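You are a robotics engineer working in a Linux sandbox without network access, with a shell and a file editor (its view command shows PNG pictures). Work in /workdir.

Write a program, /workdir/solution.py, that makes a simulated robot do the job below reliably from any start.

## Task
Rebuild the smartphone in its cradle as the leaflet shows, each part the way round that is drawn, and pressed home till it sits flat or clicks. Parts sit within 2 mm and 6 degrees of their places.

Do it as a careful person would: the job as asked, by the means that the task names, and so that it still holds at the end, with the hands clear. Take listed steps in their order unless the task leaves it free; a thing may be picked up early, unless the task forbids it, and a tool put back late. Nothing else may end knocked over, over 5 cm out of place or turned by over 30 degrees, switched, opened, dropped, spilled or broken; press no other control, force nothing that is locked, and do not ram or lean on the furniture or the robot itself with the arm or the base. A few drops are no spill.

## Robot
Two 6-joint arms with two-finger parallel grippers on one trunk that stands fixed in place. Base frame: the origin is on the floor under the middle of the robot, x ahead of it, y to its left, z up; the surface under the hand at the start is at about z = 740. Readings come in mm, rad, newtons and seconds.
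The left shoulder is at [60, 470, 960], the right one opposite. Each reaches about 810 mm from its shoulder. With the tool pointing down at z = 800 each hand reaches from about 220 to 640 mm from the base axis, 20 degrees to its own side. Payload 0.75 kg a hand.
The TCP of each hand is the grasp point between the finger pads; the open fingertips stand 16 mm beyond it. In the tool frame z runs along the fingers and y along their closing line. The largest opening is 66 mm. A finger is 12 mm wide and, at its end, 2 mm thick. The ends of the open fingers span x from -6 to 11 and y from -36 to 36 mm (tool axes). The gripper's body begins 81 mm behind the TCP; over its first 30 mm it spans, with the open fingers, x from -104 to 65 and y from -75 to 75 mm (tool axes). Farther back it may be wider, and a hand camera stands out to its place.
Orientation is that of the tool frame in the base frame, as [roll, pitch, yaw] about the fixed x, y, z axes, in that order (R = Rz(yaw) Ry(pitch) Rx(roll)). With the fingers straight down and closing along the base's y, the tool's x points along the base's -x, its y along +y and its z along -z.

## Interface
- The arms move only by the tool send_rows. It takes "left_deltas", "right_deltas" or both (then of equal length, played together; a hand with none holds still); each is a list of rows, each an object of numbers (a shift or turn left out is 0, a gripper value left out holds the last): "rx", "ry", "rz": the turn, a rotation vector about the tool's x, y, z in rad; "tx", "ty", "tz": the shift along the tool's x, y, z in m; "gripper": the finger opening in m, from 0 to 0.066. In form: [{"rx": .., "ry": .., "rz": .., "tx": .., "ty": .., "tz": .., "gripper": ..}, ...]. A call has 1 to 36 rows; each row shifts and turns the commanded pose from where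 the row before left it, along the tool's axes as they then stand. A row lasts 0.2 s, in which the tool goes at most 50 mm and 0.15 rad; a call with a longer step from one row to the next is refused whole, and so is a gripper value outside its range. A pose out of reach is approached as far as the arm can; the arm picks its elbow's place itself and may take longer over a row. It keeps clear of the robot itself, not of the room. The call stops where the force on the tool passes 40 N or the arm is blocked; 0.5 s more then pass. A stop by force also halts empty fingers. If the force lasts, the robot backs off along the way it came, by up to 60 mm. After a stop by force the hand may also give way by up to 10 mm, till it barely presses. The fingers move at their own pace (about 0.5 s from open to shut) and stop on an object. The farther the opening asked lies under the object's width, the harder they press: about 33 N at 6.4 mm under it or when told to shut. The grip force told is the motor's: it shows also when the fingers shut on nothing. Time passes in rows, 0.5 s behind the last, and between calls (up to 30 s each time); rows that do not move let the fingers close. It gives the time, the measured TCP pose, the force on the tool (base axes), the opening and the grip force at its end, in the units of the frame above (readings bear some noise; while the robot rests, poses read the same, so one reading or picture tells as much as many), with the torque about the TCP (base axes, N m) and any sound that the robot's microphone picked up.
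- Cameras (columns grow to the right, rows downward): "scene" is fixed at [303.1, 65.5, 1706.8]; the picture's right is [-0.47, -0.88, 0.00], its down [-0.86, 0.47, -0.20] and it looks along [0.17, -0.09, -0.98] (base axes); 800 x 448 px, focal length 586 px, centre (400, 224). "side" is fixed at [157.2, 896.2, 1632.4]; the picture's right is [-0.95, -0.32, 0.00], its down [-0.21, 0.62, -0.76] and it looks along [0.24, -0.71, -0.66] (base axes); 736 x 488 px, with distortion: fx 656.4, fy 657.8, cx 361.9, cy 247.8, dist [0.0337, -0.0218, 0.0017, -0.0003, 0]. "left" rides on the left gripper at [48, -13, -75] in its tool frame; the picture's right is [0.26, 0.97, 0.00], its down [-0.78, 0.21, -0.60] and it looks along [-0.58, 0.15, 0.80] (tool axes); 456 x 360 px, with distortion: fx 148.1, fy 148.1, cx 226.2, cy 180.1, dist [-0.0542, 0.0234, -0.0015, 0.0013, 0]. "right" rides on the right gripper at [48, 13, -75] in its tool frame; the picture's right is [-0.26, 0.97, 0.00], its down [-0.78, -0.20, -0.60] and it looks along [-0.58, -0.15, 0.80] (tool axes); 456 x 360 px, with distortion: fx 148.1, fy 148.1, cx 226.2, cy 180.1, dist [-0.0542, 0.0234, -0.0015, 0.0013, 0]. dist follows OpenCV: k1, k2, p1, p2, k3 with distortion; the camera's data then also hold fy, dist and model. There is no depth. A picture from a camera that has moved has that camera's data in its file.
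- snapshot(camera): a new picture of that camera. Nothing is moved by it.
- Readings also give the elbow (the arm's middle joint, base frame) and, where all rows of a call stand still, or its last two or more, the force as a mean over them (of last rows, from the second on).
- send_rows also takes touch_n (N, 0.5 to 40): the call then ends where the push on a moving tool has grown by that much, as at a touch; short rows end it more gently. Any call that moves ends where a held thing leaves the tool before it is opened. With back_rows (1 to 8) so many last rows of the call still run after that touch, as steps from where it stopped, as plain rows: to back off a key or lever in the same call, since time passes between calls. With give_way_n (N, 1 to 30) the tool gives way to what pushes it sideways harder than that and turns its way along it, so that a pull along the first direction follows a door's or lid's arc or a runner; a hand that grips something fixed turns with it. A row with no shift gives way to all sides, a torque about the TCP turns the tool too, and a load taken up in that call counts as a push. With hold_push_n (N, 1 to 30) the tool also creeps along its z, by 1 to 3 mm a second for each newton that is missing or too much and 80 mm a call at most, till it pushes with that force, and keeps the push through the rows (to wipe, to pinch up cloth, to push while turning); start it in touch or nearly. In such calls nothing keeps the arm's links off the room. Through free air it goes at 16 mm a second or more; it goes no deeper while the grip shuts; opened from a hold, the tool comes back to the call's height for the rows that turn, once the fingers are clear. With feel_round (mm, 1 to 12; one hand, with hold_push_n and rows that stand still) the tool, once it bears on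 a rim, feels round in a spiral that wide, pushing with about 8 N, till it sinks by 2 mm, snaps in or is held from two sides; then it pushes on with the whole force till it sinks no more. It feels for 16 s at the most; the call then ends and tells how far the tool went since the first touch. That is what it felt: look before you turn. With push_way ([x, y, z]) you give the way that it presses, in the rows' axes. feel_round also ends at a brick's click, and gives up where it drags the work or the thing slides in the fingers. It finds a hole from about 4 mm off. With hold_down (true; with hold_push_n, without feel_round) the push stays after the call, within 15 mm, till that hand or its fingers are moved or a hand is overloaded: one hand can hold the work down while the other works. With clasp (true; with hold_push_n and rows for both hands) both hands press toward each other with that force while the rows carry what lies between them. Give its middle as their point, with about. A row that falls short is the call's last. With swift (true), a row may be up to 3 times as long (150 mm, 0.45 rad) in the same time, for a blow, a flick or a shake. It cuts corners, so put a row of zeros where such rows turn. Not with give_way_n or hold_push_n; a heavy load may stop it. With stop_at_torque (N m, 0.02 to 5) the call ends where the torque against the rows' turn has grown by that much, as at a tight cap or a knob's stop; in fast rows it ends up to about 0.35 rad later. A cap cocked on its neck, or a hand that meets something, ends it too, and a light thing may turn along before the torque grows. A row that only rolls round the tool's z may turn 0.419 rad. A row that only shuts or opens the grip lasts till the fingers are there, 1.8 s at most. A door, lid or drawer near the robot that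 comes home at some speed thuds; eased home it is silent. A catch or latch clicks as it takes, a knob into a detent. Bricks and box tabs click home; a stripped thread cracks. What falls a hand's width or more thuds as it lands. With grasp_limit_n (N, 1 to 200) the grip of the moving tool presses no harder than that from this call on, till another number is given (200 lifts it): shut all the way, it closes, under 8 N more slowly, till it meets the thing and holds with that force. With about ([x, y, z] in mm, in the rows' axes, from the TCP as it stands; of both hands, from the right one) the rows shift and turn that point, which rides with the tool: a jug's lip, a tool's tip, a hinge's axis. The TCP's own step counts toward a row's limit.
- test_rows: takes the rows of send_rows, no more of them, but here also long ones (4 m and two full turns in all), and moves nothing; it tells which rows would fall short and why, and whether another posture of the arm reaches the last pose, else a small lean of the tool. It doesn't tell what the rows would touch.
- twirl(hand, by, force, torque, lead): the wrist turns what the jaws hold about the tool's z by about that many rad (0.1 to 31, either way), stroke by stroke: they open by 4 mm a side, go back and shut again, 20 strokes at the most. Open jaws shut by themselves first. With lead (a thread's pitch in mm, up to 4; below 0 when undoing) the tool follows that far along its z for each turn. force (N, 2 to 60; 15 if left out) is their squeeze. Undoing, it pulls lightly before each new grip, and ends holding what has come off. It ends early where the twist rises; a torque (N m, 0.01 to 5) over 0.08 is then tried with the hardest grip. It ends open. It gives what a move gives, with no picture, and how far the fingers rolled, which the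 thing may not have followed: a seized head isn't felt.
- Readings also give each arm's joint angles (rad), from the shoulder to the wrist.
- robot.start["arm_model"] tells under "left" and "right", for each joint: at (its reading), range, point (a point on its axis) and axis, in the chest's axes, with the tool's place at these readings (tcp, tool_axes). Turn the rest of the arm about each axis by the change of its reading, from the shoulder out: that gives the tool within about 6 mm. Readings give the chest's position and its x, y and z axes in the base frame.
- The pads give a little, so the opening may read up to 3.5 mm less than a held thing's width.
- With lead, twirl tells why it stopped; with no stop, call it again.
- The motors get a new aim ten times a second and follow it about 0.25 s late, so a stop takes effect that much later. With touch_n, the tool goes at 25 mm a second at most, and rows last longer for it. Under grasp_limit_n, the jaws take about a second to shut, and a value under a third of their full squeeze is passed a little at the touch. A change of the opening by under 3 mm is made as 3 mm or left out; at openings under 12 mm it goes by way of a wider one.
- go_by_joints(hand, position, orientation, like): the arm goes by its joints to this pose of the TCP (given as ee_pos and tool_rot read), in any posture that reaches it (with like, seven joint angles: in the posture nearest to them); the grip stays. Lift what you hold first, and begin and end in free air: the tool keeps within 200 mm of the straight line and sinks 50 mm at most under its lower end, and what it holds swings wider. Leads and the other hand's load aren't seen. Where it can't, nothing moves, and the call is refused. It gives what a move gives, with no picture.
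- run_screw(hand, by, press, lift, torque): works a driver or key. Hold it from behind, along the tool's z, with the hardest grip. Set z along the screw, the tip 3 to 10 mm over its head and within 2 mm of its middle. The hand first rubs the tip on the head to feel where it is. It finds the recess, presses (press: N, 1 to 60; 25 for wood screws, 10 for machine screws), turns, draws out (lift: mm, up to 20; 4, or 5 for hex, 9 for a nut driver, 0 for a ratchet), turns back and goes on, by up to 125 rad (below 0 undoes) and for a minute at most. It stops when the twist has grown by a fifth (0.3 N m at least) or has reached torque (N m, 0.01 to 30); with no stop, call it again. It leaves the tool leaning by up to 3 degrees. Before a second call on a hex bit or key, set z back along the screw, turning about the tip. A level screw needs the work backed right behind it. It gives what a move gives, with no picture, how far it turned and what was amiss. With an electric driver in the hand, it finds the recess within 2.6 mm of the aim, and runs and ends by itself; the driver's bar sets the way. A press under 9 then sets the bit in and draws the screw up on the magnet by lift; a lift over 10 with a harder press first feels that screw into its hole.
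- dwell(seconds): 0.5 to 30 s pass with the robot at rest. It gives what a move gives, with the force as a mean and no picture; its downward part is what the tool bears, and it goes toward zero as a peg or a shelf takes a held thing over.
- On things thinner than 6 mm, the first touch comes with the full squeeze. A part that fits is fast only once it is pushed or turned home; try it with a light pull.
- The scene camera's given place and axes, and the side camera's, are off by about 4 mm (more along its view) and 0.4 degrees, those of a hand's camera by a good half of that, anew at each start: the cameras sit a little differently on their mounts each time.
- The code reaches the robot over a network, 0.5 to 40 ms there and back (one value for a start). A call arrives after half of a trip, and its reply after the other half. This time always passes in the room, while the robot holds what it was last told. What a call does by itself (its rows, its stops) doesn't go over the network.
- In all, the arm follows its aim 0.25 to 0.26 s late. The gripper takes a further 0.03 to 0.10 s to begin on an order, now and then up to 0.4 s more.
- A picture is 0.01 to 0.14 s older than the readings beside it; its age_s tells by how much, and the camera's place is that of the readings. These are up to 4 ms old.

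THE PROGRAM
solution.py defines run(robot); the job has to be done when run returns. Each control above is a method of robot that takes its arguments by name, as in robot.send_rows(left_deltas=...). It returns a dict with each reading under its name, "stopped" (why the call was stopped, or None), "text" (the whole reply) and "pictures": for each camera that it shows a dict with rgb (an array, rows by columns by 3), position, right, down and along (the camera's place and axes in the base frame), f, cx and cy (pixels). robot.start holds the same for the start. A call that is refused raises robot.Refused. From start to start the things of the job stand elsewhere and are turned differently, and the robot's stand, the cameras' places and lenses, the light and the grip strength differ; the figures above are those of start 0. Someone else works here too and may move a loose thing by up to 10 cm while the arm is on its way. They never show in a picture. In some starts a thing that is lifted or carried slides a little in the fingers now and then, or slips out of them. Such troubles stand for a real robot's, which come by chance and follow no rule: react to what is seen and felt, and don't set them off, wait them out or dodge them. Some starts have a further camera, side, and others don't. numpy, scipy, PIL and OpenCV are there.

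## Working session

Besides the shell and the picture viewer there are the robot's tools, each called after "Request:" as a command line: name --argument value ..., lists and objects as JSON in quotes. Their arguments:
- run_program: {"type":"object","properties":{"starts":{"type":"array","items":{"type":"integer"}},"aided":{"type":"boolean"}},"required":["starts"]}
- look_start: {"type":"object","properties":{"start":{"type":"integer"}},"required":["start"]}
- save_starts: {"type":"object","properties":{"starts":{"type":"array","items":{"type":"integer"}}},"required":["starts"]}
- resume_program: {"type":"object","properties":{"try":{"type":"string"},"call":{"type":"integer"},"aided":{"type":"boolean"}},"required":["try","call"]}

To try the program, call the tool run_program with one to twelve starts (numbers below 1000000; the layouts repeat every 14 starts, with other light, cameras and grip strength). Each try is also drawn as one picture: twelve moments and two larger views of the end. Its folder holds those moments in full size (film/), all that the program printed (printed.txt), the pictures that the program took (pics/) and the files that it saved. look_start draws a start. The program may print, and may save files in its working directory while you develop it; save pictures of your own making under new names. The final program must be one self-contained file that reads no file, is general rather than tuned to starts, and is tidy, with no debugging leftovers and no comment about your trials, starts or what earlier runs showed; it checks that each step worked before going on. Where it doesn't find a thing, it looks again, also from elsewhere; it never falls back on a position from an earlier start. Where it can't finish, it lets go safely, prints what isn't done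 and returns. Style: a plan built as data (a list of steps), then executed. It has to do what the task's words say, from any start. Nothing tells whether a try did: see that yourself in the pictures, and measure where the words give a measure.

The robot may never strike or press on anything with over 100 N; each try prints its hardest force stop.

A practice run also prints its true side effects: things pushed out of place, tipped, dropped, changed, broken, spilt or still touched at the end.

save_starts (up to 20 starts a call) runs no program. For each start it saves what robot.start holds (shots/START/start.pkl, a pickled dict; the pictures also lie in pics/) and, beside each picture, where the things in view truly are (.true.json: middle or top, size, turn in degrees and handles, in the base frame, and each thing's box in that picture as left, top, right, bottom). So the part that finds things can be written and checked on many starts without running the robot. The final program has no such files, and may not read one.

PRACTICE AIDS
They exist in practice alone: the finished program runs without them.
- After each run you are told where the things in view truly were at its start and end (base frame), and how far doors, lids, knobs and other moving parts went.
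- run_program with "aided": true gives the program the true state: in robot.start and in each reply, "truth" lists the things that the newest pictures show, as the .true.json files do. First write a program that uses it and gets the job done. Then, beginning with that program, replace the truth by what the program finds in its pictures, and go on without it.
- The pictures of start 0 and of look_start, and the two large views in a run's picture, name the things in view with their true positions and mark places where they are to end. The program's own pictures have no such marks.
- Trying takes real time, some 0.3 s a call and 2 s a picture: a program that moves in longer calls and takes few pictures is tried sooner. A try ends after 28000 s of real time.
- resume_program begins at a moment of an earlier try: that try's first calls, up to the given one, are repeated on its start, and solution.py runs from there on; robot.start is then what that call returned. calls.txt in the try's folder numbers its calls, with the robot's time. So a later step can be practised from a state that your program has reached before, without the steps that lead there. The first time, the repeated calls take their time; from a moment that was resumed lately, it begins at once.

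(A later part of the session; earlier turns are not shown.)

```bash
cd /workdir; ls; wc -l src/*.py; ls runs | tail -5; diff -u tmp/src_092/f_job.py src/f_job.py | head -300
```

```text
build.py
dev
pics
runs
shots
solution.py
src
start0
tmp
   72 src/a_head.py
  200 src/b_models.py
  257 src/c_match.py
  298 src/d_arm.py
  182 src/e_sight.py
  689 src/f_job.py
   74 src/z_debug.py
 1772 total
092_start122
092_start123
093_start119
094_start113
095_start113
--- tmp/src_092/f_job.py	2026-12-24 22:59:50.540076440 +0000
+++ src/f_job.py	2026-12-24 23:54:27.195060534 +0000
@@ -9,7 +9,8 @@
                           for x, grown_x in ((-2.5, -7), (3.5, 0), (9.5, 6.3)) for y, grown_y in ((0, 2.8), (2, 11))])
 
 # pose: the tool in the part's axes.  across: how wide the part is between the fingers.  kind: heading and lean.
-Grip = namedtuple('Grip', 'pose across kind cost')
+# last_lean: to which the hand swings if the part has to be righted.
+Grip = namedtuple('Grip', 'pose across kind cost last_lean', defaults=[None])
 # spot: where the part is set down on the way, or None if it goes to its seat.
 Leg = namedtuple('Leg', 'cost arm grip spot')
 
@@ -38,6 +39,23 @@
             yield Grip(pose, across, (quarter, lean), cost + 8 * (height < THIN and across < width))
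 
 
+def righting_grips(name, pose):
+    """Grips for a part that lies face down or stands on an edge."""
+    if pose[2, 2] < -.5 or not edges_of(name):
+        for grip in grips_for(name, .1):
+            lean = grip.kind[1]
+            if lean > 30:
+                yield grip._replace(pose=faces_of(name)[1] @ grip.pose, cost=grip.cost - lean,
+                                    last_lean=(max(LEANS) if PARTS[name].size[2] < THIN else lean) - SWING)
+    else:
+        stance = max(edges_of(name), key=lambda stance: (pose @ inv(stance))[2, 2])
+        across, _, tall = size_of(name, stance)
+        for way, lean in product((1, -1), LEANS):
+            if lean - 45 * way < 70:
+                pose = inv(stance) @ leaning(way * np.pi / 2, np.radians(lean), tall - 5)
+                yield Grip(pose, across, (way, lean), lean / 4, lean - 45 * way)
+
+
 def leading_corner(name, side):
     return np.array([-1, side, 0]) * PARTS[name].size / 2
 
@@ -71,7 +89,8 @@
         self.robot, self.belief = robot, Belief()
         self.arms = [Arm(robot, self.belief, hand) for hand in SIDE]
         self.sight = Sight(robot, self.belief)
-        self.home, self.setbacks, self.misses, self.out = set(), Counter(), Counter(), set(SIDE)
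+        self.home, self.out = set(), set(SIDE)
+        self.setbacks, self.misses, self.tries = Counter(), Counter(), Counter()
 
     # ---------------------------------------------------------------- getting about
 
@@ -130,25 +149,28 @@
         raise Unfinished(f'the {name} was not found')
 
     def find(self, name):
-        """Looks for a part around where it was last believed to be: first for a sure match nearby, then for any."""
+        """Looks for a part around where it was last believed to be: for a sure match nearby, for any, and for it on edge."""
         large = name in LARGE
         (x, y), z, step = self.belief.pose(name)[:2, 3], *((870, 130) if large else (805, 80))
         places = {(np.clip(x + i * step, 400, 560), np.clip(y + j * step, -380, 420)) for i, j in product(range(-1, 2), range(-2, 3))}
         places = sorted(places, key=lambda place: np.hypot((4 if large else 1) * (place[0] - x), place[1] - y))
-        for (px, py), least_rating in [*product([] if large else places[:5], [1.8]), *product(places, [0])]:
+        rounds = [([] if large else places[:5], dict(least_rating=1.8)), (places, {}),
+                  (places if edges_of(name) else [], dict(on_edge=True, radius=75))]
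+        for (px, py), options in ((place, options) for some, options in rounds for place in some):
             arm = self.nearer_arm(py)
             picture = self.look_from(arm, px - 15, py, z)
             self.take_bearings(arm, picture, [name])
-            if self.search(arm, picture, name, px, py, least_rating):
-                note('FOUND', name, untwist(self.belief.pose(name)) * (1, 1, 1, 57.3, 57.3, 57.3), level=0)  #D
+            if self.search(arm, picture, name, px, py, **options):
+                note('FOUND', name, untwist(self.belief.pose(name)) * (1, 1, 1, 57.3, 57.3, 57.3), options, level=0)  #D
                 return
         raise Unfinished(f'the {name} was not found')
 
-    def search(self, arm, picture, name, x, y, least_rating=0., radius=120):
+    def search(self, arm, picture, name, x, y, radius=120, least_rating=0., on_edge=False):
         part, large = PARTS[name], name in LARGE
-        yaws = yaw_of(self.belief.pose(name)) + np.radians(np.arange(-part.period / 2, part.period / 2, 7.5 if max(part.size) > 50 else 15))
+        half = 90 if on_edge else part.period / 2
+        yaws = yaw_of(self.belief.pose(name)) + np.radians(np.arange(-half, half, 7.5 if max(part.size) > 50 else 15))
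         centre = x, y, TABLE_Z + (4 if large else 12)
-        return self.sight.search(arm, picture, name, centre, radius + 75 * large, yaws, spread(4, 2.5, .05, .15), least_rating)
+        return self.sight.search(arm, picture, name, centre, radius + 75 * large, yaws, spread(4, 2.5, .05, .15), least_rating, on_edge)
 
     def take_bearings(self, arm, picture, doubtful):
         """Measures the nearest fixture in view, and the phone if it is near, which tells where the camera is."""
@@ -226,8 +248,8 @@
         return np.abs(offsets[:, :2]).max(), offsets[:, 2].max()
 
     def hides_parts(self, name):
-        """Tells whether this is the back cover lying on the phone; taking it off may jolt the loose parts under it."""
-        return name == BACK and self.offset(name)[2] > -6
+        """Tells whether this is a cover lying on the phone; if it has to come off, the parts under it need a new look."""
+        return name in LOOSE_UNDER and self.offset(name)[2] > -6
 
     # ---------------------------------------------------------------- choosing how to carry
 
@@ -244,9 +266,9 @@
         tilts = (way * tilt for tilt in np.radians(np.arange(0, 27, 2)))
         return next((tilt for tilt in tilts if arm.works_at(self.place_of(name) @ entering(name, SIDE[arm.hand], tilt) @ grip_pose)), None)
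 
-    def grip_cost(self, arm, name, grip):
-        """A grip costs the more, the more often it or one across the same sides has been tried in vain."""
-        return grip.cost + self.setbacks[name, arm.hand, grip.across] + self.setbacks[name, arm.hand, grip.kind]
+    def setback(self, arm, grip):
+        """A grip costs the more, the more often it or one across the same sides has failed since the last pick."""
+        return self.setbacks[arm.hand, grip.across] + self.setbacks[arm.hand, grip.kind]
 
     def ways_in(self, name, grips):
         """The arms and grips with which a part can be brought to its seat."""
@@ -258,24 +280,26 @@
                 T = place @ entering(name, SIDE[arm.hand], tilt) @ grip.pose
                 squeeze = sum(intrusion(T, grip.across + gap, height_under) for gap in (2, 5))
                 cost = (.4 if name == BACK else .04) * np.degrees(tilt.max()) ** 2 + 3 * (not arm.reaches(T, .06))
-                yield Leg(cost + squeeze + 12 * (grip.across != width > 50) + self.grip_cost(arm, name, grip), arm, grip, None)
+                cost += 12 * (grip.across != width > 50) + self.tries[name, arm.hand, grip.across] / 2
+                yield Leg(grip.cost + squeeze + cost, arm, grip, None)
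 
     def next_leg(self, name):
         """The best way to take a part to its seat, or else to a free spot from which another grip can take it on."""
         here = self.belief.pose(name)
         height_under = self.surroundings(name, here)
 
-        def pick_cost(arm, grip):
+        def pick_cost(arm, grip, caution=2.):
             T = here @ grip.pose
-            return 2 * intrusion(T, min(grip.across + 4, 66), height_under) if arm.works_at(T, .015) else np.inf
+            if not arm.works_at(T, .015):
+                return np.inf
+            return caution * intrusion(T, min(grip.across + 4, 66), height_under) + self.setback(arm, grip)
 
         def by_cost(legs):
             return sorted((leg for leg in legs if leg.cost < np.inf), key=lambda leg: leg.cost)
 
-        if here[2, 2] < 0:
-            grips = [grip._replace(pose=faces_of(name)[1] @ grip.pose) for grip in grips_for(name, .1) if grip.kind[1] > 30]
-            picks = by_cost(Leg(self.grip_cost(arm, name, grip) + pick_cost(arm, grip) / 8 - grip.kind[1], arm, grip, None)
-                            for arm, grip in product(self.arms, grips))
+        if here[2, 2] < (.5 if edges_of(name) else 0):
+            picks = by_cost(Leg(grip.cost + pick_cost(arm, grip, .25), arm, grip, None)
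+                            for arm, grip in product(self.arms, righting_grips(name, here)))
             return next((leg for pick in picks for leg in self.swings(name, pick)), None)
         grips = list(grips_for(name, -np.inf if self.overhangs(name) else .1))
         levelled = inv(here) @ flat(*here[:3, 3], yaw_of(here))
@@ -283,8 +307,7 @@
             grips += [grip._replace(pose=levelled @ grip.pose, cost=grip.cost + 1) for grip in grips]
         unseen = 30 * self.hides_parts(name)
         legs = by_cost(leg._replace(cost=leg.cost + pick_cost(leg.arm, leg.grip) + unseen) for leg in self.ways_in(name, grips))
-        picks = by_cost(Leg(self.grip_cost(arm, name, grip) + pick_cost(arm, grip) + RELAY_COST, arm, grip, None)
-                        for arm, grip in product(self.arms, grips))
+        picks = by_cost(Leg(grip.cost + pick_cost(arm, grip) + RELAY_COST, arm, grip, None) for arm, grip in product(self.arms, grips))
         onward = by_cost(self.ways_in(name, list(grips_for(name, .1))))
         for awkwardness, spot in self.free_spots(name) if picks and onward else ():
             if legs and legs[0].cost < picks[0].cost + onward[0].cost + awkwardness + .5:
@@ -297,10 +320,9 @@
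         return legs[0] if legs else None
 
     def swings(self, name, pick):
-        """Ways to turn over a part that was picked up face down: swung past its edge over a free spot, it topples there."""
-        lean = max(LEANS) if PARTS[name].size[2] < THIN else pick.grip.kind[1]
-        T = leaning(np.pi - 1.7 * SIDE[pick.arm.hand], np.radians(lean - SWING))
-        T = raised(T, 7 - apply(T, np.vstack([HAND_OUTLINE, apply(inv(pick.grip.pose), outline_of(name))]))[:, 2].min())
+        """Ways to right a part: swung past its edge and let go over a free spot, it topples onto its underside."""
+        T = leaning(np.pi - 1.7 * SIDE[pick.arm.hand], np.radians(pick.grip.last_lean))
+        T = raised(T, max(7 - apply(T, HAND_OUTLINE)[:, 2].min(), 1 - apply(T @ inv(pick.grip.pose), outline_of(name))[:, 2].min()))
         height_under = self.sight.relief(430, 0, 280, 2, [name])
         for lift, (_, spot) in product((0, 10), self.free_spots(name)):
             if pick.arm.works_at(spot @ T, .08) and height_under(apply(spot @ T, HAND_BACK)).max() < TABLE_Z + 1 + lift:
@@ -330,8 +352,8 @@
             return False
         for above in (clear + 5, None):
             if not self.check(arm, name, either_way=above is not None):
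-                self.setbacks[name, arm.hand, grip.across] += 1
-                if name in LARGE or not self.search(arm, self.sight.picture(arm), name, *planned[:2, 3], 1.8, radius=20):
+                self.setbacks[arm.hand, grip.across] += 1
+                if name in LARGE or not self.search(arm, self.sight.picture(arm), name, *planned[:2, 3], 20, least_rating=1.8):
                     self.find(name)
                 return False
             if np.abs(untwist(inv(planned) @ belief.pose(name)) / (8, 8, 8, .2, .2, .2)).max() > 1:
@@ -348,8 +370,8 @@
             arm.open(grip.across - (4.5 if height < 3 else 6), rest=3)
         note('   shut', apply(T, TIP) - arm.tip(), 'width', arm.opening, 'of', grip.across, level=1 if -1.6 < arm.opening - grip.across < .5 else 0)  #D
         if not -2.2 < arm.opening - grip.across < 1:
-            self.setbacks[name, arm.hand, grip.across] += 1.5
-            self.setbacks[name, arm.hand, grip.kind] += 1.5
+            self.setbacks[arm.hand, grip.across] += 2.5
+            self.setbacks[arm.hand, grip.kind] += 1.5
             self.misses[name, arm.hand] += arm.opening < grip.across
             arm.open(opening)
             arm.rise(25, pace=.5)
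@@ -358,6 +380,7 @@
         belief.hand_over(name, arm.tool, spread(.7, .4, .01, .005))
         belief.local[name][1, 3] = 0
         self.home.discard(name)
+        self.setbacks.clear()
         arm.holding = arm.opening
         arm.rise(25, pace=.5)
         return True
@@ -499,7 +522,7 @@
             if leg.spot is not None:
                 self.set_down(leg.arm, name, leg.spot)
                 return False
-            self.setbacks[name, leg.arm.hand, leg.grip.across] += .5
+            self.tries[name, leg.arm.hand, leg.grip.across] += 1
             return self.insert(leg.arm, name)
         except Dropped:
             checkpoint(self, 'dropped ' + name)  #D
@@ -602,9 +625,9 @@
                 elif self.carry(name, leg):
                     presses = nudges = 0
                 else:
-                    if hid_parts and not self.hides_parts(name):
-                        self.confirm('battery')
-                        self.confirm('earpiece')
+                    if (hid_parts or leg.spot is None) and not self.hides_parts(name):
+                        for other in LOOSE_UNDER.get(name, ()):
+                            self.confirm(other)
                     continue
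             self.inspect(name)
             checkpoint(self, 'placed ' + name)  #D
```

```bash
cd /workdir; cat src/a_head.py src/b_models.py
```

```text
"""Rebuilds the smartphone in its cradle.

The arms read their own pose only roughly, so the hand cameras do the measuring: drawn models of the parts are
matched to the pictures, and one Kalman filter keeps the poses of all things together with the arms' errors.
Lengths are in mm, angles in rad. The x axis of each thing runs along the phone, toward its camera end.
"""
import os                                                   #D
os.environ['OPENBLAS_NUM_THREADS'] = '1'                    #D
import sys, pickle, time; sys.path.insert(0, '/workdir/dev')  #D
from collections import Counter, namedtuple
from contextlib import suppress
from copy import copy
from itertools import product

import cv2
import numpy as np
from scipy import ndimage
from scipy.spatial import ConvexHull
from scipy.spatial.transform import Rotation
cv2.setNumThreads(1)                                        #D
np.set_printoptions(precision=2, suppress=True, linewidth=200)  #D


# ------------------------------------------------------------------------------------------------ poses

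def turn(vector):
    return cv2.Rodrigues(np.asarray(vector, float))[0]


def pose_of(R=None, position=(0, 0, 0)):
    T = np.eye(4)
    if R is not None:
        T[:3, :3] = R
    T[:3, 3] = position
    return T


def flat(x=0., y=0., z=0., yaw=0.):
    return pose_of(turn([0, 0, yaw]), (x, y, z))


def raised(T, by):
    return flat(z=by) @ T


def twist(d):
    return pose_of(turn(d[3:]), d[:3])


def untwist(T):
    return np.r_[T[:3, 3], Rotation.from_matrix(T[:3, :3]).as_rotvec()]


def inv(T):
    return pose_of(T[:3, :3].T, -T[:3, :3].T @ T[:3, 3])


def apply(T, points):
    return np.asarray(points, float) @ T[:3, :3].T + T[:3, 3]


def yaw_of(T):
    return np.arctan2(T[1, 0], T[0, 0])


def adjoint(T):
    R = T[:3, :3]
    return np.block([[R, np.cross(T[:3, 3], R.T).T], [np.zeros((3, 3)), R]])


def spread(shift, height, tilt, yaw):
    return np.array([shift, shift, height, tilt, tilt, yaw], float)
# ------------------------------------------------------------------------------------------------ things

TABLE_Z, MAT_HEIGHT, STAND_HEIGHT = 740., 6., 7.
PLAY = .37
SIGNS = list(product((-1, 1), repeat=2))

# size: length, width, height.  host, seat: what takes the part, and where.  mat, stand: where it is laid out.
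# bite: height of the fingertips over its underside.  period: the turn in degrees after which it looks the same.
# hover: the height over its seat at which it is let go, or None if it has to be drawn in between its brackets.
Part = namedtuple('Part', 'size host seat mat stand bite period hover clicks')
FRAME, BOARD, BACK = 'screen frame', 'main board', 'back cover'
PARTS = {
    FRAME: Part((136, 60, 4.4), 'cradle', (0, 0, 11.85), 'wide mat', (52, -45), .6, 360, .3, False),
    'earpiece': Part((10, 18, 4.5), FRAME, (55.8, -17.5, 4.4), 'module mat', (85, -62), 1.5, 180, None, False),
    'wide camera': Part((12, 12, 6), FRAME, (54.8, 3, 4.4), 'module mat', (85, 0), 3, 90, 3., True),
    'main camera': Part((14, 14, 7), FRAME, (53.8, 19.5, 4.4), 'module mat', (85, 62), 3.8, 90, 3., True),
    'vibration unit': Part((16, 11, 5), FRAME, (-51.6, -21.2, 4.4), 'module mat', (30, -62), 1.7, 180, None, False),
    'loudspeaker': Part((18, 22, 5), FRAME, (-51.6, 15.6, 4.4), 'module mat', (30, 62), 2., 180, None, False),
    'charging socket': Part((18, 14, 5), FRAME, (-51.6, -5.55, 4.4), 'module mat', (30, 0), 2.3, 360, 3., True),
    BOARD: Part((24, 53, 2), FRAME, (31.6, 0, 4.4), 'wide mat', (-85, -45), .4, 360, None, False),
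    'card reader': Part((14, 17, 2.9), BOARD, (0, -14.2, 2), 'module mat', (-25, -35), .3, 180, 3., True),
    'chip shield': Part((18, 24, 2.9), BOARD, (0, 11.5, 2), 'module mat', (-25, 35), .3, 180, 3., True),
    'battery': Part((56, 53, 4.5), FRAME, (-11.5, 0, 4.4), 'wide mat', (-85, 45), 1.8, 360, None, False),
    'speaker cover': Part((18, 55, 1.5), FRAME, (-51.6, 0, 9.7), 'module mat', (-82, -45), -1.3, 180, 2.4, True),
    'board cover': Part((24, 55, 1.5), FRAME, (31.6, 0, 9.7), 'module mat', (-82, 45), -1.3, 180, 3.4, True),
    BACK: Part((136, 60, 9), FRAME, (0, 0, 4.4), None, None, 4., 360, 2.6, True),
}
MATS = {'module mat': (230, 190), 'wide mat': (260, 190)}
LARGE = {'cradle', *MATS, FRAME, BACK}
LOOSE_UNDER = {'speaker cover': ('vibration unit', 'loudspeaker'), 'board cover': (BOARD,), BACK: ('battery', 'earpiece')}

UNKNOWN, SHADOWY = '?', 'nest'
PAINTS = dict(
    table=(106, 134, 147), mat=(185, 182, 165), finger=(34, 33, 31), plate=(62, 64, 66),
    nest=(180, 178, 160), screw=(190, 190, 185), ochre=(170, 134, 35),
    yellow=(205, 165, 52), black=(30, 30, 30), metal=(142, 144, 140), pocket=(114, 116, 114), brass=(188, 153, 65),
    charcoal=(56, 56, 54), ring=(176, 176, 170), lens=(35, 35, 35), iris=(54, 66, 118), red=(172, 68, 53),
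    slot=(58, 48, 45), cone=(90, 92, 90), blue=(60, 93, 150), tin=(188, 188, 180), chip=(48, 50, 54),
    white=(220, 216, 198), silver=(203, 202, 194), orange=(155, 83, 40), copper=(178, 113, 62), dot=(80, 58, 40),
    gold=(215, 188, 82), green=(55, 107, 70), clip=(120, 135, 115), grey=(128, 130, 128), band=(205, 168, 45),
    print=(115, 115, 112), teal=(55, 138, 126), island=(62, 64, 62))


def faces_of(name):
    """A thing's pose as it is and, if it is small enough to tumble, turned onto its face."""
    return [np.eye(4)] + ([] if name in LARGE else [pose_of(np.diag([1, -1, -1]), (0, 0, PARTS[name].size[2]))])


def edges_of(name):
    """The poses in which a part stands on each of its edges, with its top facing along -y, if it is thick enough for that."""
    length, width, height = PARTS[name].size
    return [pose_of(turn([np.pi / 2, 0, 0]), (0, height / 2, tall / 2)) @ flat(yaw=quarter * np.pi / 2)
            for quarter, tall in enumerate([width, length] * 2) if height > .15 * tall and name not in LARGE]


def size_of(name, stance):
    return np.abs(stance[:3, :3] @ PARTS[name].size).round(1)


def rect(length, width, x=0., y=0., radius=0.):
    arc = np.linspace(0, np.pi / 2, 4 if radius > 1.6 else 2) if radius else [0.]
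    return np.array([(x + a * (length / 2 - radius) + radius * np.cos(t + i * np.pi / 2),
                      y + b * (width / 2 - radius) + radius * np.sin(t + i * np.pi / 2))
                     for i, (a, b) in enumerate([(1, 1), (-1, 1), (-1, -1), (1, -1)]) for t in arc])


def disc(diameter, x=0., y=0.):
    t = np.arange(14) * np.pi / 7
    return np.c_[x + .508 * diameter * np.cos(t), y + .508 * diameter * np.sin(t)]


def arrow(tail, tip, half_width):
    return np.array([(tip, 0), (tail, half_width), (tail, -half_width)], float)


def at_height(outline, z):
    return np.c_[outline, np.full(len(outline), float(z))]


def decals(z, *marks):
    return [(at_height(outline, z + .01 * (i + 1)), paint) for i, (outline, paint) in enumerate(marks)]


def prism(outline, bottom, top, paint, top_outline=None):
    """The faces of an upright body; its sides are painted by the way they face, as they catch the light differently."""
    low, high = at_height(outline, bottom), at_height(outline if top_outline is None else top_outline, top)
    faces = [(high, paint)]
    for i in range(-1, len(low) - 1):
        out = np.cross(low[i + 1] - low[i], high[i] - low[i])
        way = int(np.round(np.arctan2(out[1], out[0]) / (np.pi / 2) + .01)) % 4
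        faces.append((np.array([low[i], low[i + 1], high[i + 1], high[i]]), f'{paint}|{way}'))
    return faces


def hull(points, paint):
    shell = ConvexHull(points)
    rings = [(points[corners], plane[:3]) for corners, plane in zip(shell.simplices, shell.equations)]
    return [(r if np.cross(r[1] - r[0], r[2] - r[0]) @ out > 0 else r[::-1], paint) for r, out in rings]


def brackets(name, paint, height):
    """The four corner pieces that hold a part on its host."""
    (length, width, _), (x, y, z) = PARTS[name].size, PARTS[name].seat
    a, b = length / 2 + PLAY, width / 2 + PLAY
    return [face for i, j in SIGNS
            for outline in (rect(4, 1, x + i * (a - 1), y + j * (b + .5)), rect(1, 4, x + i * (a + .5), y + j * (b - 1)))
            for face in prism(outline, z, z + height, paint)]


class Shape:
    """Flat convex faces, each a ring of corners with a paint."""

    def __init__(self, faces):
        self.paints = [paint for _, paint in faces]
        self.corners = np.vstack([ring for ring, _ in faces])
        self.first = np.cumsum([0] + [len(ring) for ring, _ in faces])
        self.next = np.arange(len(self.corners)) + 1
        self.next[self.first[1:] - 1] = self.first[:-1]
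        normals = np.add.reduceat(np.cross(self.corners, self.corners[self.next]), self.first[:-1])
        self.normals = normals / np.maximum(np.linalg.norm(normals, axis=1), 1e-9)[:, None]


def part_shape(name, paint, *marks, radius=0., proud=.35, more=()):
    length, width, height = PARTS[name].size
    outline = rect(length, width, radius=radius)
    return Shape(prism(outline, 0, height, paint) + decals(0, (outline[::-1], paint)) + decals(height + proud, *marks) + list(more))


def standing(shape):
    """A part's shape as it is lit when it stands on an edge: its sides bright, its faces in the shade."""
    shape = copy(shape)
    shape.paints = [paint.partition('|')[0] if '|' in paint else paint + '|0' for paint in shape.paints]
    return shape


def frame_shape():
    held = [name for name, part in PARTS.items() if part.host == FRAME and 'cover' not in name]
    pockets = [(rect(*np.subtract(PARTS[name].size[:2], 2), *PARTS[name].seat[:2]), 'pocket') for name in held]
    outline = rect(136, 59.6, radius=6)
    return Shape(prism(outline, 0, 2.6, 'chip')[1:] + prism(outline, 2.6, 4.4, 'metal')
                 + decals(4.4, *pockets) + decals(4.6, (arrow(-10, 10.2, 13), 'yellow'))
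                 + [face for name in held for face in brackets(name, 'black', 1.5)]
                 + [face for i in (-1, 1) for face in prism(rect(1.07, 23.6, i * 65.4), 4.4, 6.6, 'black')])


def cradle_shape():
    faces = prism(rect(175.3, 99.35, radius=4.8), -5.5, 0, 'plate')
    faces += decals(0, (arrow(-14.1, 16, 18), 'ochre'), (arrow(72, 86.4, 10.3), 'ochre'))
    for i in (-1, 1):
        faces += prism(rect(29.5, 70.5, i * 58.6), 0, 11.85, 'nest')
    for i, j in SIGNS:
        faces += decals(1.35, (disc(7.1, i * 80.6, j * 42.75), 'screw'), (disc(3.1, i * 80.6, j * 42.75), 'plate'))
        for guide in (rect(3.4, 18, i * 70.1, j * 21.4), rect(21.1, 3.4, i * 61.25, j * 32.1)):
            faces += prism(guide, 11.85, 15.2, 'nest')
    return Shape(faces)


def mat_shape(mat):
    stands = [rect(.72 * part.size[0], .72 * part.size[1], *part.stand) for part in PARTS.values() if part.mat == mat]
    return Shape(prism(rect(*MATS[mat], radius=7.5), -MAT_HEIGHT, 0, 'mat')
                 + [face for outline in stands for face in prism(outline, 0, STAND_HEIGHT, 'mat')])


def finger_shape(opening):
    """The fingers in the tool's axes; only their ends are drawn, what lies behind them just hides the view."""
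    end = np.array([(8.4, .1, 16.6), (-1.5, .1, 16.6), (8.4, 1.5, 16.6), (-1.5, 1.5, 16.6),
                    (15.7, 2.8, -15), (-11.55, 2.8, -15), (15.9, 12.95, -15), (-7.55, 12.95, -15)])
    root = np.array([(15.5, 2.5, -14), (-13, 2.5, -14), (15.5, 13, -14), (-10, 13, -14), (24, 4.5, -44), (24, 24, -44),
                     (27, 5.5, -54), (27, 25, -54), (-28, 6, -55), (-28, 25, -55), (24, 6, -72), (24, 26, -72),
                     (-28, 7, -72), (-28, 26, -72)])
    return Shape([face for side in (-1, 1) for points, paint in ((end, 'finger'), (root, UNKNOWN))
                  for face in hull((points + (0, opening / 2, 0)) * (1, side, 1), paint)])


SHAPES = {name: part_shape(name, *paints, **options) for name, paints, options in [
    ('main camera', ['brass', (disc(11.2), 'ring'), (disc(9.3), 'lens'), (disc(4.2), 'iris')], dict(proud=.45)),
    ('wide camera', ['charcoal', (disc(9.8), 'ring'), (disc(7.8), 'lens'), (disc(3.7), 'iris')], {}),
    ('earpiece', ['red', (rect(3.7, 12.7, radius=1.2), 'slot')], {}),
    ('loudspeaker', ['charcoal', (rect(12.3, 16.4, radius=2.5), 'ring'), (rect(8, 12, radius=2), 'cone')], {}),
    ('charging socket', ['blue', (rect(8.2, 9.2, -4.5), 'tin'), (rect(3.8, 3.8, 4.65, 3), 'chip'),
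                         (rect(1.2, 2.4, 5.6, -3.5), 'tin'), (rect(1.2, 2.4, 3.1, -3.5), 'tin')], {}),
    ('vibration unit', ['silver', (rect(10.7, 5.7), 'orange')], {}),
    ('chip shield', ['copper', *[(disc(1.5, x, y), 'dot') for x in (-4, 4) for y in (-7, 0, 7)]], {}),
    ('card reader', ['white', (rect(8, 10, radius=1), 'gold'), (rect(8, .4), 'dot')], {}),
    ('board cover', ['grey', (rect(1.65, 18, 6, -14), 'gold'), (rect(1.65, 18, -6, 14), 'gold')], dict(radius=1)),
    ('speaker cover', ['charcoal', (rect(1.65, 18, 4.5, -14), 'gold'), (rect(1.65, 18, -4.5, 14), 'gold')], dict(radius=1)),
    (BOARD, ['green', (rect(8.8, 8.8, 1, 14.9), 'chip'), (rect(5.8, 4.8, 3, 4.9), 'chip'),
                    (rect(2.2, 1.2, -3.9, 7.9), 'white'), (rect(1.2, 2.2, -3.9, 4.9), 'white'),
                    *[(rect(1.8, 3, x, y), 'gold') for x in (-3.5, 0, 3.5) for y in (-16.1, -11.6)]],
     dict(proud=0, more=brackets('chip shield', 'clip', 1.2) + brackets('card reader', 'black', 1.2))),
    ('battery', ['charcoal', (rect(9.45, 51.4, 22.2), 'band'), (rect(7, 27, 8.2, 8), UNKNOWN), (rect(2.6, 42.5, -.7, -.3), 'print'),
                 *[(rect(1.5, 21.7 + end, -7.3 - 2.9 * i, (21.7 - end) / 2), 'print') for i, end in enumerate((16, 22, 21, 15, 15, 19))]],
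     dict(proud=.1)),
    (BACK, ['teal', (rect(16.8, 32.3, 53.9, 11.5, radius=4), 'island'), (disc(12.2, 54, 19.6), 'ring'),
                    (disc(9.6, 54, 19.6), 'lens'), (disc(10.4, 54, 3), 'ring'), (disc(8.3, 54, 3), 'lens'),
                    (rect(7, 30, -42.5), UNKNOWN)], dict(radius=6, proud=.5)),
]}
SHAPES.update({FRAME: frame_shape(), 'cradle': cradle_shape(), **{mat: mat_shape(mat) for mat in MATS}})
STANDING = {name: standing(SHAPES[name]) for name in PARTS if edges_of(name)}
TABLE = Shape(decals(TABLE_Z, (rect(450, 1100, 530), 'table')))
```

```bash
cd /workdir; cat src/e_sight.py; cat src/z_debug.py
```

```text
# ------------------------------------------------------------------------------------------------ sight

WORK_DEPTH = 690.


def tones(colours):
    """Colours in terms in which a change of the light is a mere shift."""
    bright = np.maximum(colours[..., :1], 0)
    return np.concatenate([.5 * np.log((bright + 30) / 200), 2 * colours[..., 1:] / (bright + 50)], -1)


def sunk(name, pose, height_under):
    """Tells whether a part would lie inside other things at this pose, so that it is their edges that match."""
    length, width, height = PARTS[name].size
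    points = apply(pose, at_height(np.vstack([rect(length * s, width * s) for s in (.1, .4, .7)]), height / 2))
    return np.percentile(height_under(points) - points[:, 2], 60) > max(3.5 - height / 2, 1)


class Sight:
    """Measures and finds things in the pictures of the hand cameras."""

    def __init__(self, robot, belief):
        self.robot, self.belief = robot, belief

    def bodies(self, names, seen_from=None):
        return [((STANDING if name in STANDING and abs(self.belief.pose(name)[2, 2]) < .5 else SHAPES)[name],
                 self.belief.pose(name, seen_from)) for name in names]

    def others(self, but):
        return [name for name in self.belief.local if name in SHAPES and name not in but]

    def fingers(self, arm):
        return finger_shape(arm.opening), self.belief.pose(arm.tool, arm.camera)

    def picture(self, arm):
        taken = self.robot.snapshot(camera=arm.hand)['pictures'][arm.hand]
        log_picture(self, arm, taken)  #D
        return Picture(taken, arm.blur)

    def match(self, arm, picture, name, without=()):
        """Fits a thing, with what lies on it, to a picture."""
        T, J = self.belief.locate(name, arm.camera)
        prior = J @ self.belief.cov @ J.T + np.diag(np.square(spread(.06, .1, .001, .001)))
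        names = [] if name == arm.tool else self.belief.family(name, without)
        still = self.bodies(self.others(names), arm.camera) + [(TABLE, self.belief.pose(None, arm.camera))]
        moving, still = (self.bodies(names, arm.camera), still + [self.fingers(arm)]) if names else ([self.fingers(arm)], still)
        size = np.abs(moving[0][0].corners[:, :2]).max()
        doubt = np.sqrt(np.diag(prior) @ np.square([1, 1, .3, .3 * size, .3 * size, size])) * picture.focal[0] / np.linalg.norm(T[:3, 3])
        steps = [step for step, limit in ((6, 6), (3, 2.5), (1.7, 1)) if doubt > limit and size > 6 * step] + [1, 1]
        shift, information, template = align(picture, moving, still, T, prior, steps)
        return template, (J, prior, shift, information)

    def accept(self, arm, name, template, finding):
        likeness, support = template.likeness(), template.support()
        log_match(arm, name, template, finding, likeness, support)  #D
        if likeness < .62 or support < (np.clip(1.25 - likeness, .3, .45) if name in PARTS else .3):
            return False
        self.belief.learn(*finding)
        if likeness > .8:
            arm.blur = float(np.sqrt(np.clip(arm.blur ** 2 + template.softer, .3, 2.5)))
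        return True

    def see(self, arm, picture, name, without=()):
        """Tells whether a thing shows where it is believed to be, and takes in its exact pose if so."""
        return self.accept(arm, name, *self.match(arm, picture, name, without))

    def tell_way_round(self, arm, picture, name):
        """Takes a part to lie the other way round, or on its other face, if the picture is clearly more like that."""
        def rating(other):
            self.belief.local[name] = other
            return self.match(arm, picture, name)[0].rating()

        pose = self.belief.local[name]
        others = [pose @ turned for turned in faces_of(name)[1:] + [flat(yaw=np.pi)] * (PARTS[name].period == 360)]
        ratings = [rating(other) - .07 for other in others] + [rating(pose)]
        note('   ends', name, np.array(ratings), level=2 if np.argmax(ratings) == len(others) else 0)  #D
        if np.argmax(ratings) < len(others) and max(ratings) > 1:
            self.belief.put(name, self.belief.parent[name], others[np.argmax(ratings)], spread(3, 1.5, .05, .1))

    def relief(self, x, y, half, pitch, but):
        """A function that gives the height of the known things under points, for a square around (x, y)."""
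        bodies = [(TABLE, np.eye(4))] + self.bodies(self.others(but))
        heights = from_above(bodies, x, y, half, pitch)[2]

        def height_under(points):
            cells = np.clip(np.round((np.asarray(points)[..., :2] - (x, y)) / pitch).astype(int) + len(heights) // 2, 0, len(heights) - 1)
            return heights[cells[..., 1], cells[..., 0]]
        return height_under

    def candidates(self, arm, picture, name, stance, centre, radius, yaws, count):
        """Level poses around centre at which the picture is more like the thing's top view than like the known things."""
        family = self.belief.family(name)
        bodies, camera = [(shape, stance @ T) for shape, T in self.bodies(family, name)], self.belief.pose(arm.camera)
        corners = np.vstack([apply(T, shape.corners) for shape, T in bodies])
        extent, plane = np.hypot(*corners[:, :2].T).max(), centre[2] + .6 * corners[:, 2].max()
        pitch = max(extent / 45, .8 * (camera[2, 3] - plane) / picture.focal[0])
        half = extent + 6 * pitch
        paints, known, _ = from_above([(TABLE, np.eye(4))] + self.bodies(self.others(family)), *centre[:2], radius + half, pitch)
        steps = (np.arange(len(known)) - len(known) // 2) * pitch
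        x, y = np.meshgrid(steps + centre[0], steps + centre[1])
        points = apply(inv(camera), np.c_[x.ravel(), y.ravel(), np.full(x.size, plane)])
        colours, inside = picture.sample(points, 1)
        hidden = grow(raster([self.fingers(arm)], -2, -2, .02, 200, 200)[0] > 0, 2)
        cells = np.clip(np.round((points[:, :2] / np.maximum(points[:, 2:], 1) + 2) / .02), 0, 199).astype(int)
        inside = (inside & ~hidden[cells[:, 1], cells[:, 0]]).reshape(x.shape) & (paints != UNKNOWN)[known] & (x < WORK_DEPTH)
        image, behind = tones(colours).reshape(*x.shape, 3), tones(np.array([colour_of(paint) for paint in paints]))[known]
        for limit in (.18, .12, .08):
            plain = inside & np.isin(paints, ('table', 'mat'))[known] & (np.linalg.norm((image - behind)[..., 1:], axis=2) < limit)
            image -= np.median((image - behind)[plain], axis=0) if plain.any() else 0

        def misfit(tone):
            return np.float32(np.minimum(np.square(image - tone).sum(2) / .08, 1) * inside)

        def mean_under(layer, mask, weights=1):
            return cv2.matchTemplate(np.float32(layer), np.float32(mask * weights / mask.sum()), cv2.TM_CCORR)

        strange, scores = misfit(behind), []
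        gains = {paint: strange - misfit(tones(colour_of(paint))) for shape, _ in bodies for paint in set(shape.paints) & set(PAINTS)}
        for yaw in yaws:
            paints, pattern, _ = from_above([(shape, flat(yaw=yaw) @ T) for shape, T in bodies], 0, 0, half, pitch)
            body = (paints != UNKNOWN)[pattern]
            core, ring = ~grow(~body, 1), grow(body, 5) & ~grow(body, 3)
            drawn = smooth(np.float32(tones(np.array([colour_of(paint) for paint in paints]))[pattern]), .7)
            drawn -= drawn[core].mean(0)
            colours = sum(mean_under(gains[paint], body, pattern == number) for number, paint in enumerate(paints) if paint in gains)
            common = sum(mean_under(image[..., i], core, drawn[..., i]) for i in range(3))
            variance = mean_under(np.square(image).sum(2), core) - sum(mean_under(image[..., i], core) ** 2 for i in range(3))
            markings = 2 * common / (variance + np.square(drawn[core]).sum(1).mean() + .001) * mean_under(inside, core) ** 3
            scores.append(colours + markings - .7 * mean_under(np.where(inside, strange, .3), ring))
        scores, found = np.array(scores), []
        for _ in range(count):
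            which, row, column = np.unravel_index(scores.argmax(), scores.shape)
            found.append(flat(*(centre[:2] + (np.array([column, row]) - scores.shape[1] // 2) * pitch), centre[2], yaws[which]))
            note('     rough %.3f' % scores.max(), found[-1][:2, 3], np.degrees(yaws[which]).round(), level=3)  #D
            for layer, yaw in zip(scores, yaws):
                if np.cos(yaw - yaws[which]) > .7 or len(found) > 2:
                    cv2.circle(layer, (column, row), 8, -9, -1)
        return found

    def search(self, arm, picture, name, centre, radius, yaws, sigma, least_rating=0., on_edge=False):
        """Looks for a thing around a point; takes in the best match, or else leaves the belief as it is."""
        belief, guesses, results = self.belief, [], []
        before = dict(belief.local), dict(belief.parent), belief.cov.copy()
        height_under = self.relief(*centre[:2], radius + 100, 2, belief.family(name))
        for stance in edges_of(name) if on_edge else [np.eye(4)]:
            poses = self.candidates(arm, picture, name, stance, np.array(centre, float), radius, yaws, 3 if on_edge else 8)
            poses = self.resting(arm, name, stance, poses, height_under) if name in PARTS else poses
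            guesses += product(poses, [stance], faces_of(name))
        for place, stance, face in guesses:
            pose, upright = place @ stance @ face, (stance @ face)[2, 2] > .5
            doubt = sigma if upright else ((sigma * (1, 1, .25, .1, .1, 1)).reshape(2, 3) @ np.abs(stance[:3, :3])).ravel()
            belief.put(name, None, pose, doubt)
            template, finding = self.match(arm, picture, name)
            rating = template.rating()
            note('   candidate', name, pose[:3, 3], np.degrees(yaw_of(pose)).round(), upright, '%.2f %.2f %.2f view %.2f %.2f' % (template.likeness(), template.support(), rating, template.in_view(0), template.in_view(5)), level=2)  #D
            contrast, share, least = (0, .55, least_rating) if upright else (5, .75, 1.5)
            if name in LARGE or template.in_view(contrast) > share and rating > least and not sunk(name, pose @ twist(finding[2]), height_under):
                results.append((rating, pose, doubt, template, finding))
                if rating > 1.9:
                    break
        if results:
            _, pose, doubt, template, finding = max(results, key=lambda result: result[0])
            belief.put(name, None, pose, doubt)
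            if template.support() > (.55 if on_edge else .45) and self.accept(arm, name, template, finding):
                belief.loosen(name, doubt / 2)
                if self.see(arm, picture, name):
                    return True
        belief.local, belief.parent, belief.cov = before
        return False

    def resting(self, arm, name, stance, poses, height_under):
        """Moves poses along the line of sight onto what lies under them, and leaves out those that other parts take up."""
        (length, width, height), eye = size_of(name, stance), self.belief.pose(arm.camera)[:3, 3]
        kept = []
        for pose in poses:
            z = np.median(height_under(apply(pose, at_height(np.vstack([rect(length * s, width * s) for s in (.1, .3, .5)]), 0))))
            x, y, _ = eye + (pose[:3, 3] - eye) * (eye[2] - z - .6 * height) / (eye[2] - pose[2, 3] - .6 * height)
            taken = [other for other in self.others([name, FRAME, BOARD]) if other in PARTS
                     and np.hypot(*(self.belief.pose(other)[:2, 3] - (x, y))) < 7]
            if z > TABLE_Z - 5 and not taken:
                kept.append(flat(x, y, z, yaw_of(pose)))
        return kept
# ---- development harness
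import traceback, io
LOG, PANELS, VERBOSE, TRACE = [], [], 1, open('trace.txt', 'w') if os.path.basename(os.getcwd()) not in ('workdir', 'src') else io.StringIO()
def note(*a, level=1):
    print(*a, file=TRACE, flush=True)
    if level <= VERBOSE: print(*a)
def log_picture(sight, arm, taken):
    b = sight.belief
    LOG.append(dict(tag=str(arm.time), cam=arm.hand, pic=taken, read=arm.reply, opening=arm.opening, blur=arm.blur, parents=dict(b.parent),
                    poses={n: b.pose(n, arm.camera) for n in b.local}, world=b.pose(arm.camera)))
    note(f'  picture {len(LOG) - 1} t={arm.time}', level=2)
def panel(tpl, scale):
    if tpl.empty: return np.zeros((20, 60, 3), np.uint8)
    B = np.linalg.inv(RGB_TO_YCC).T; h, w = tpl.size
    x, y = np.meshgrid(tpl.low[0] + tpl.pitch * np.arange(w), tpl.low[1] + tpl.pitch * np.arange(h))
    raw = tpl.picture.sample(np.c_[x.ravel(), y.ravel(), np.ones(h * w)] * 100, 1)[0].reshape(h, w, 3) @ B
    mod = tpl.palette[tpl.label] @ B; mod[tpl.at] = tpl.model @ B
    return np.hstack([cv2.resize(np.clip(a, 0, 255).astype(np.uint8)[::-1, ::-1, ::-1], None, fx=scale, fy=scale, interpolation=cv2.INTER_CUBIC) for a in (raw, mod)])
def log_match(arm, name, tpl, finding, likeness, support):
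    import dbg
    J, prior, shift, information = finding
    note(f'   see {arm.hand[0]} {name:15s} like {likeness:.2f} sup {support:.2f} shift', shift[:3], (shift[3:] * 1e3).round(), 'chi %.1f' % np.sqrt(shift @ np.linalg.solve(prior, shift)), 'blur %.2f' % arm.blur,
         level=1 if likeness < .6 or support < .35 else 2)
    if name in PARTS and (max(tpl.size) < 130 or name in ('back cover',) or likeness < .6) or likeness < .6:
        PANELS.append(dbg.label(panel(tpl, 1 if max(tpl.size) > 130 else 2), f'{len(LOG) - 1} {name[:6]} {likeness:.2f} {support:.2f}'))
class Counted:
    def __init__(self, robot, count=0): self._robot, self.count, self.start, self.Refused, self.truth = robot, count, robot.start, robot.Refused, None
    def __getattr__(self, name):
        def call(**k):
            self.count += 1
            r = getattr(self._robot, name)(**k)
            if r.get('truth'): self.truth = r['truth']
            return r
        return call
def checkpoint(job, tag):
    robot = job.robot
    state = dict(belief=vars(job.belief), arms=[{k: v for k, v in vars(a).items() if k not in ('robot', 'belief')} for a in job.arms],
                 job={k: v for k, v in vars(job).items() if k not in ('robot', 'belief', 'arms', 'sight')}, count=robot.count)
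    pickle.dump(state, open(f'ck_{robot.count}.pkl', 'wb'))
    told = ''
    for t in robot.truth or []:
        if t['name'].replace('flat ', '').startswith(tag.partition(' ')[2]): told = f"truth {t['centre']} yaw {t['yaw']} tilt {t['tilt']} {t['foot_top_z']}"
    note('CK', robot.count, tag, 't=%.0f' % max(a.time for a in job.arms), told, level=1 if tag.startswith(('held', 'placed')) else 0)
    if tag == STOP: raise KeyboardInterrupt
def restore(robot, path):
    state = pickle.load(open(path, 'rb'))
    job = Job.__new__(Job); job.robot = Counted(robot, state['count']); job.belief = Belief(); vars(job.belief).update(state['belief']); job.tries = Counter(); vars(job).update(state['job'])
    job.arms = []
    for d in state['arms']:
        a = Arm.__new__(Arm); vars(a).update(d, robot=job.robot, belief=job.belief); job.arms.append(a)
    job.sight = Sight(job.robot, job.belief)
    return job
def experiment(job):
    for job.step in range(getattr(job, 'step', 0), len(PLAN)):
        action, *names = PLAN[job.step]
        if action is Job.survey and 'module mat' in job.belief.local: continue
        action(job, *names)
        if action is Job.survey:
            for n in ('cradle', *MATS, 'back cover'): note(n, untwist(job.belief.pose(n)) * (1, 1, 1, 57.3, 57.3, 57.3), level=1)
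            checkpoint(job, 'survey')
    job.withdraw()
    note('FINISHED', level=-1)
RESUME = STOP = None
def run(robot):
    import dbg
    t0 = time.process_time()
    job = restore(robot, RESUME) if RESUME else Job(Counted(robot))
    try: experiment(job)
    except KeyboardInterrupt: pass
    except Exception: note(traceback.format_exc()[-700:], level=-1)
    finally:
        pickle.dump(LOG, open('log.pkl', 'wb'))
        for i in range(0, len(PANELS), 40): cv2.imwrite(f'fits{i // 40}.png', dbg.sheet(PANELS[i:i + 40]))
        note('END calls', job.robot.count, 'pictures', len(LOG), 'cpu %.0f' % (time.process_time() - t0), level=-1)
```

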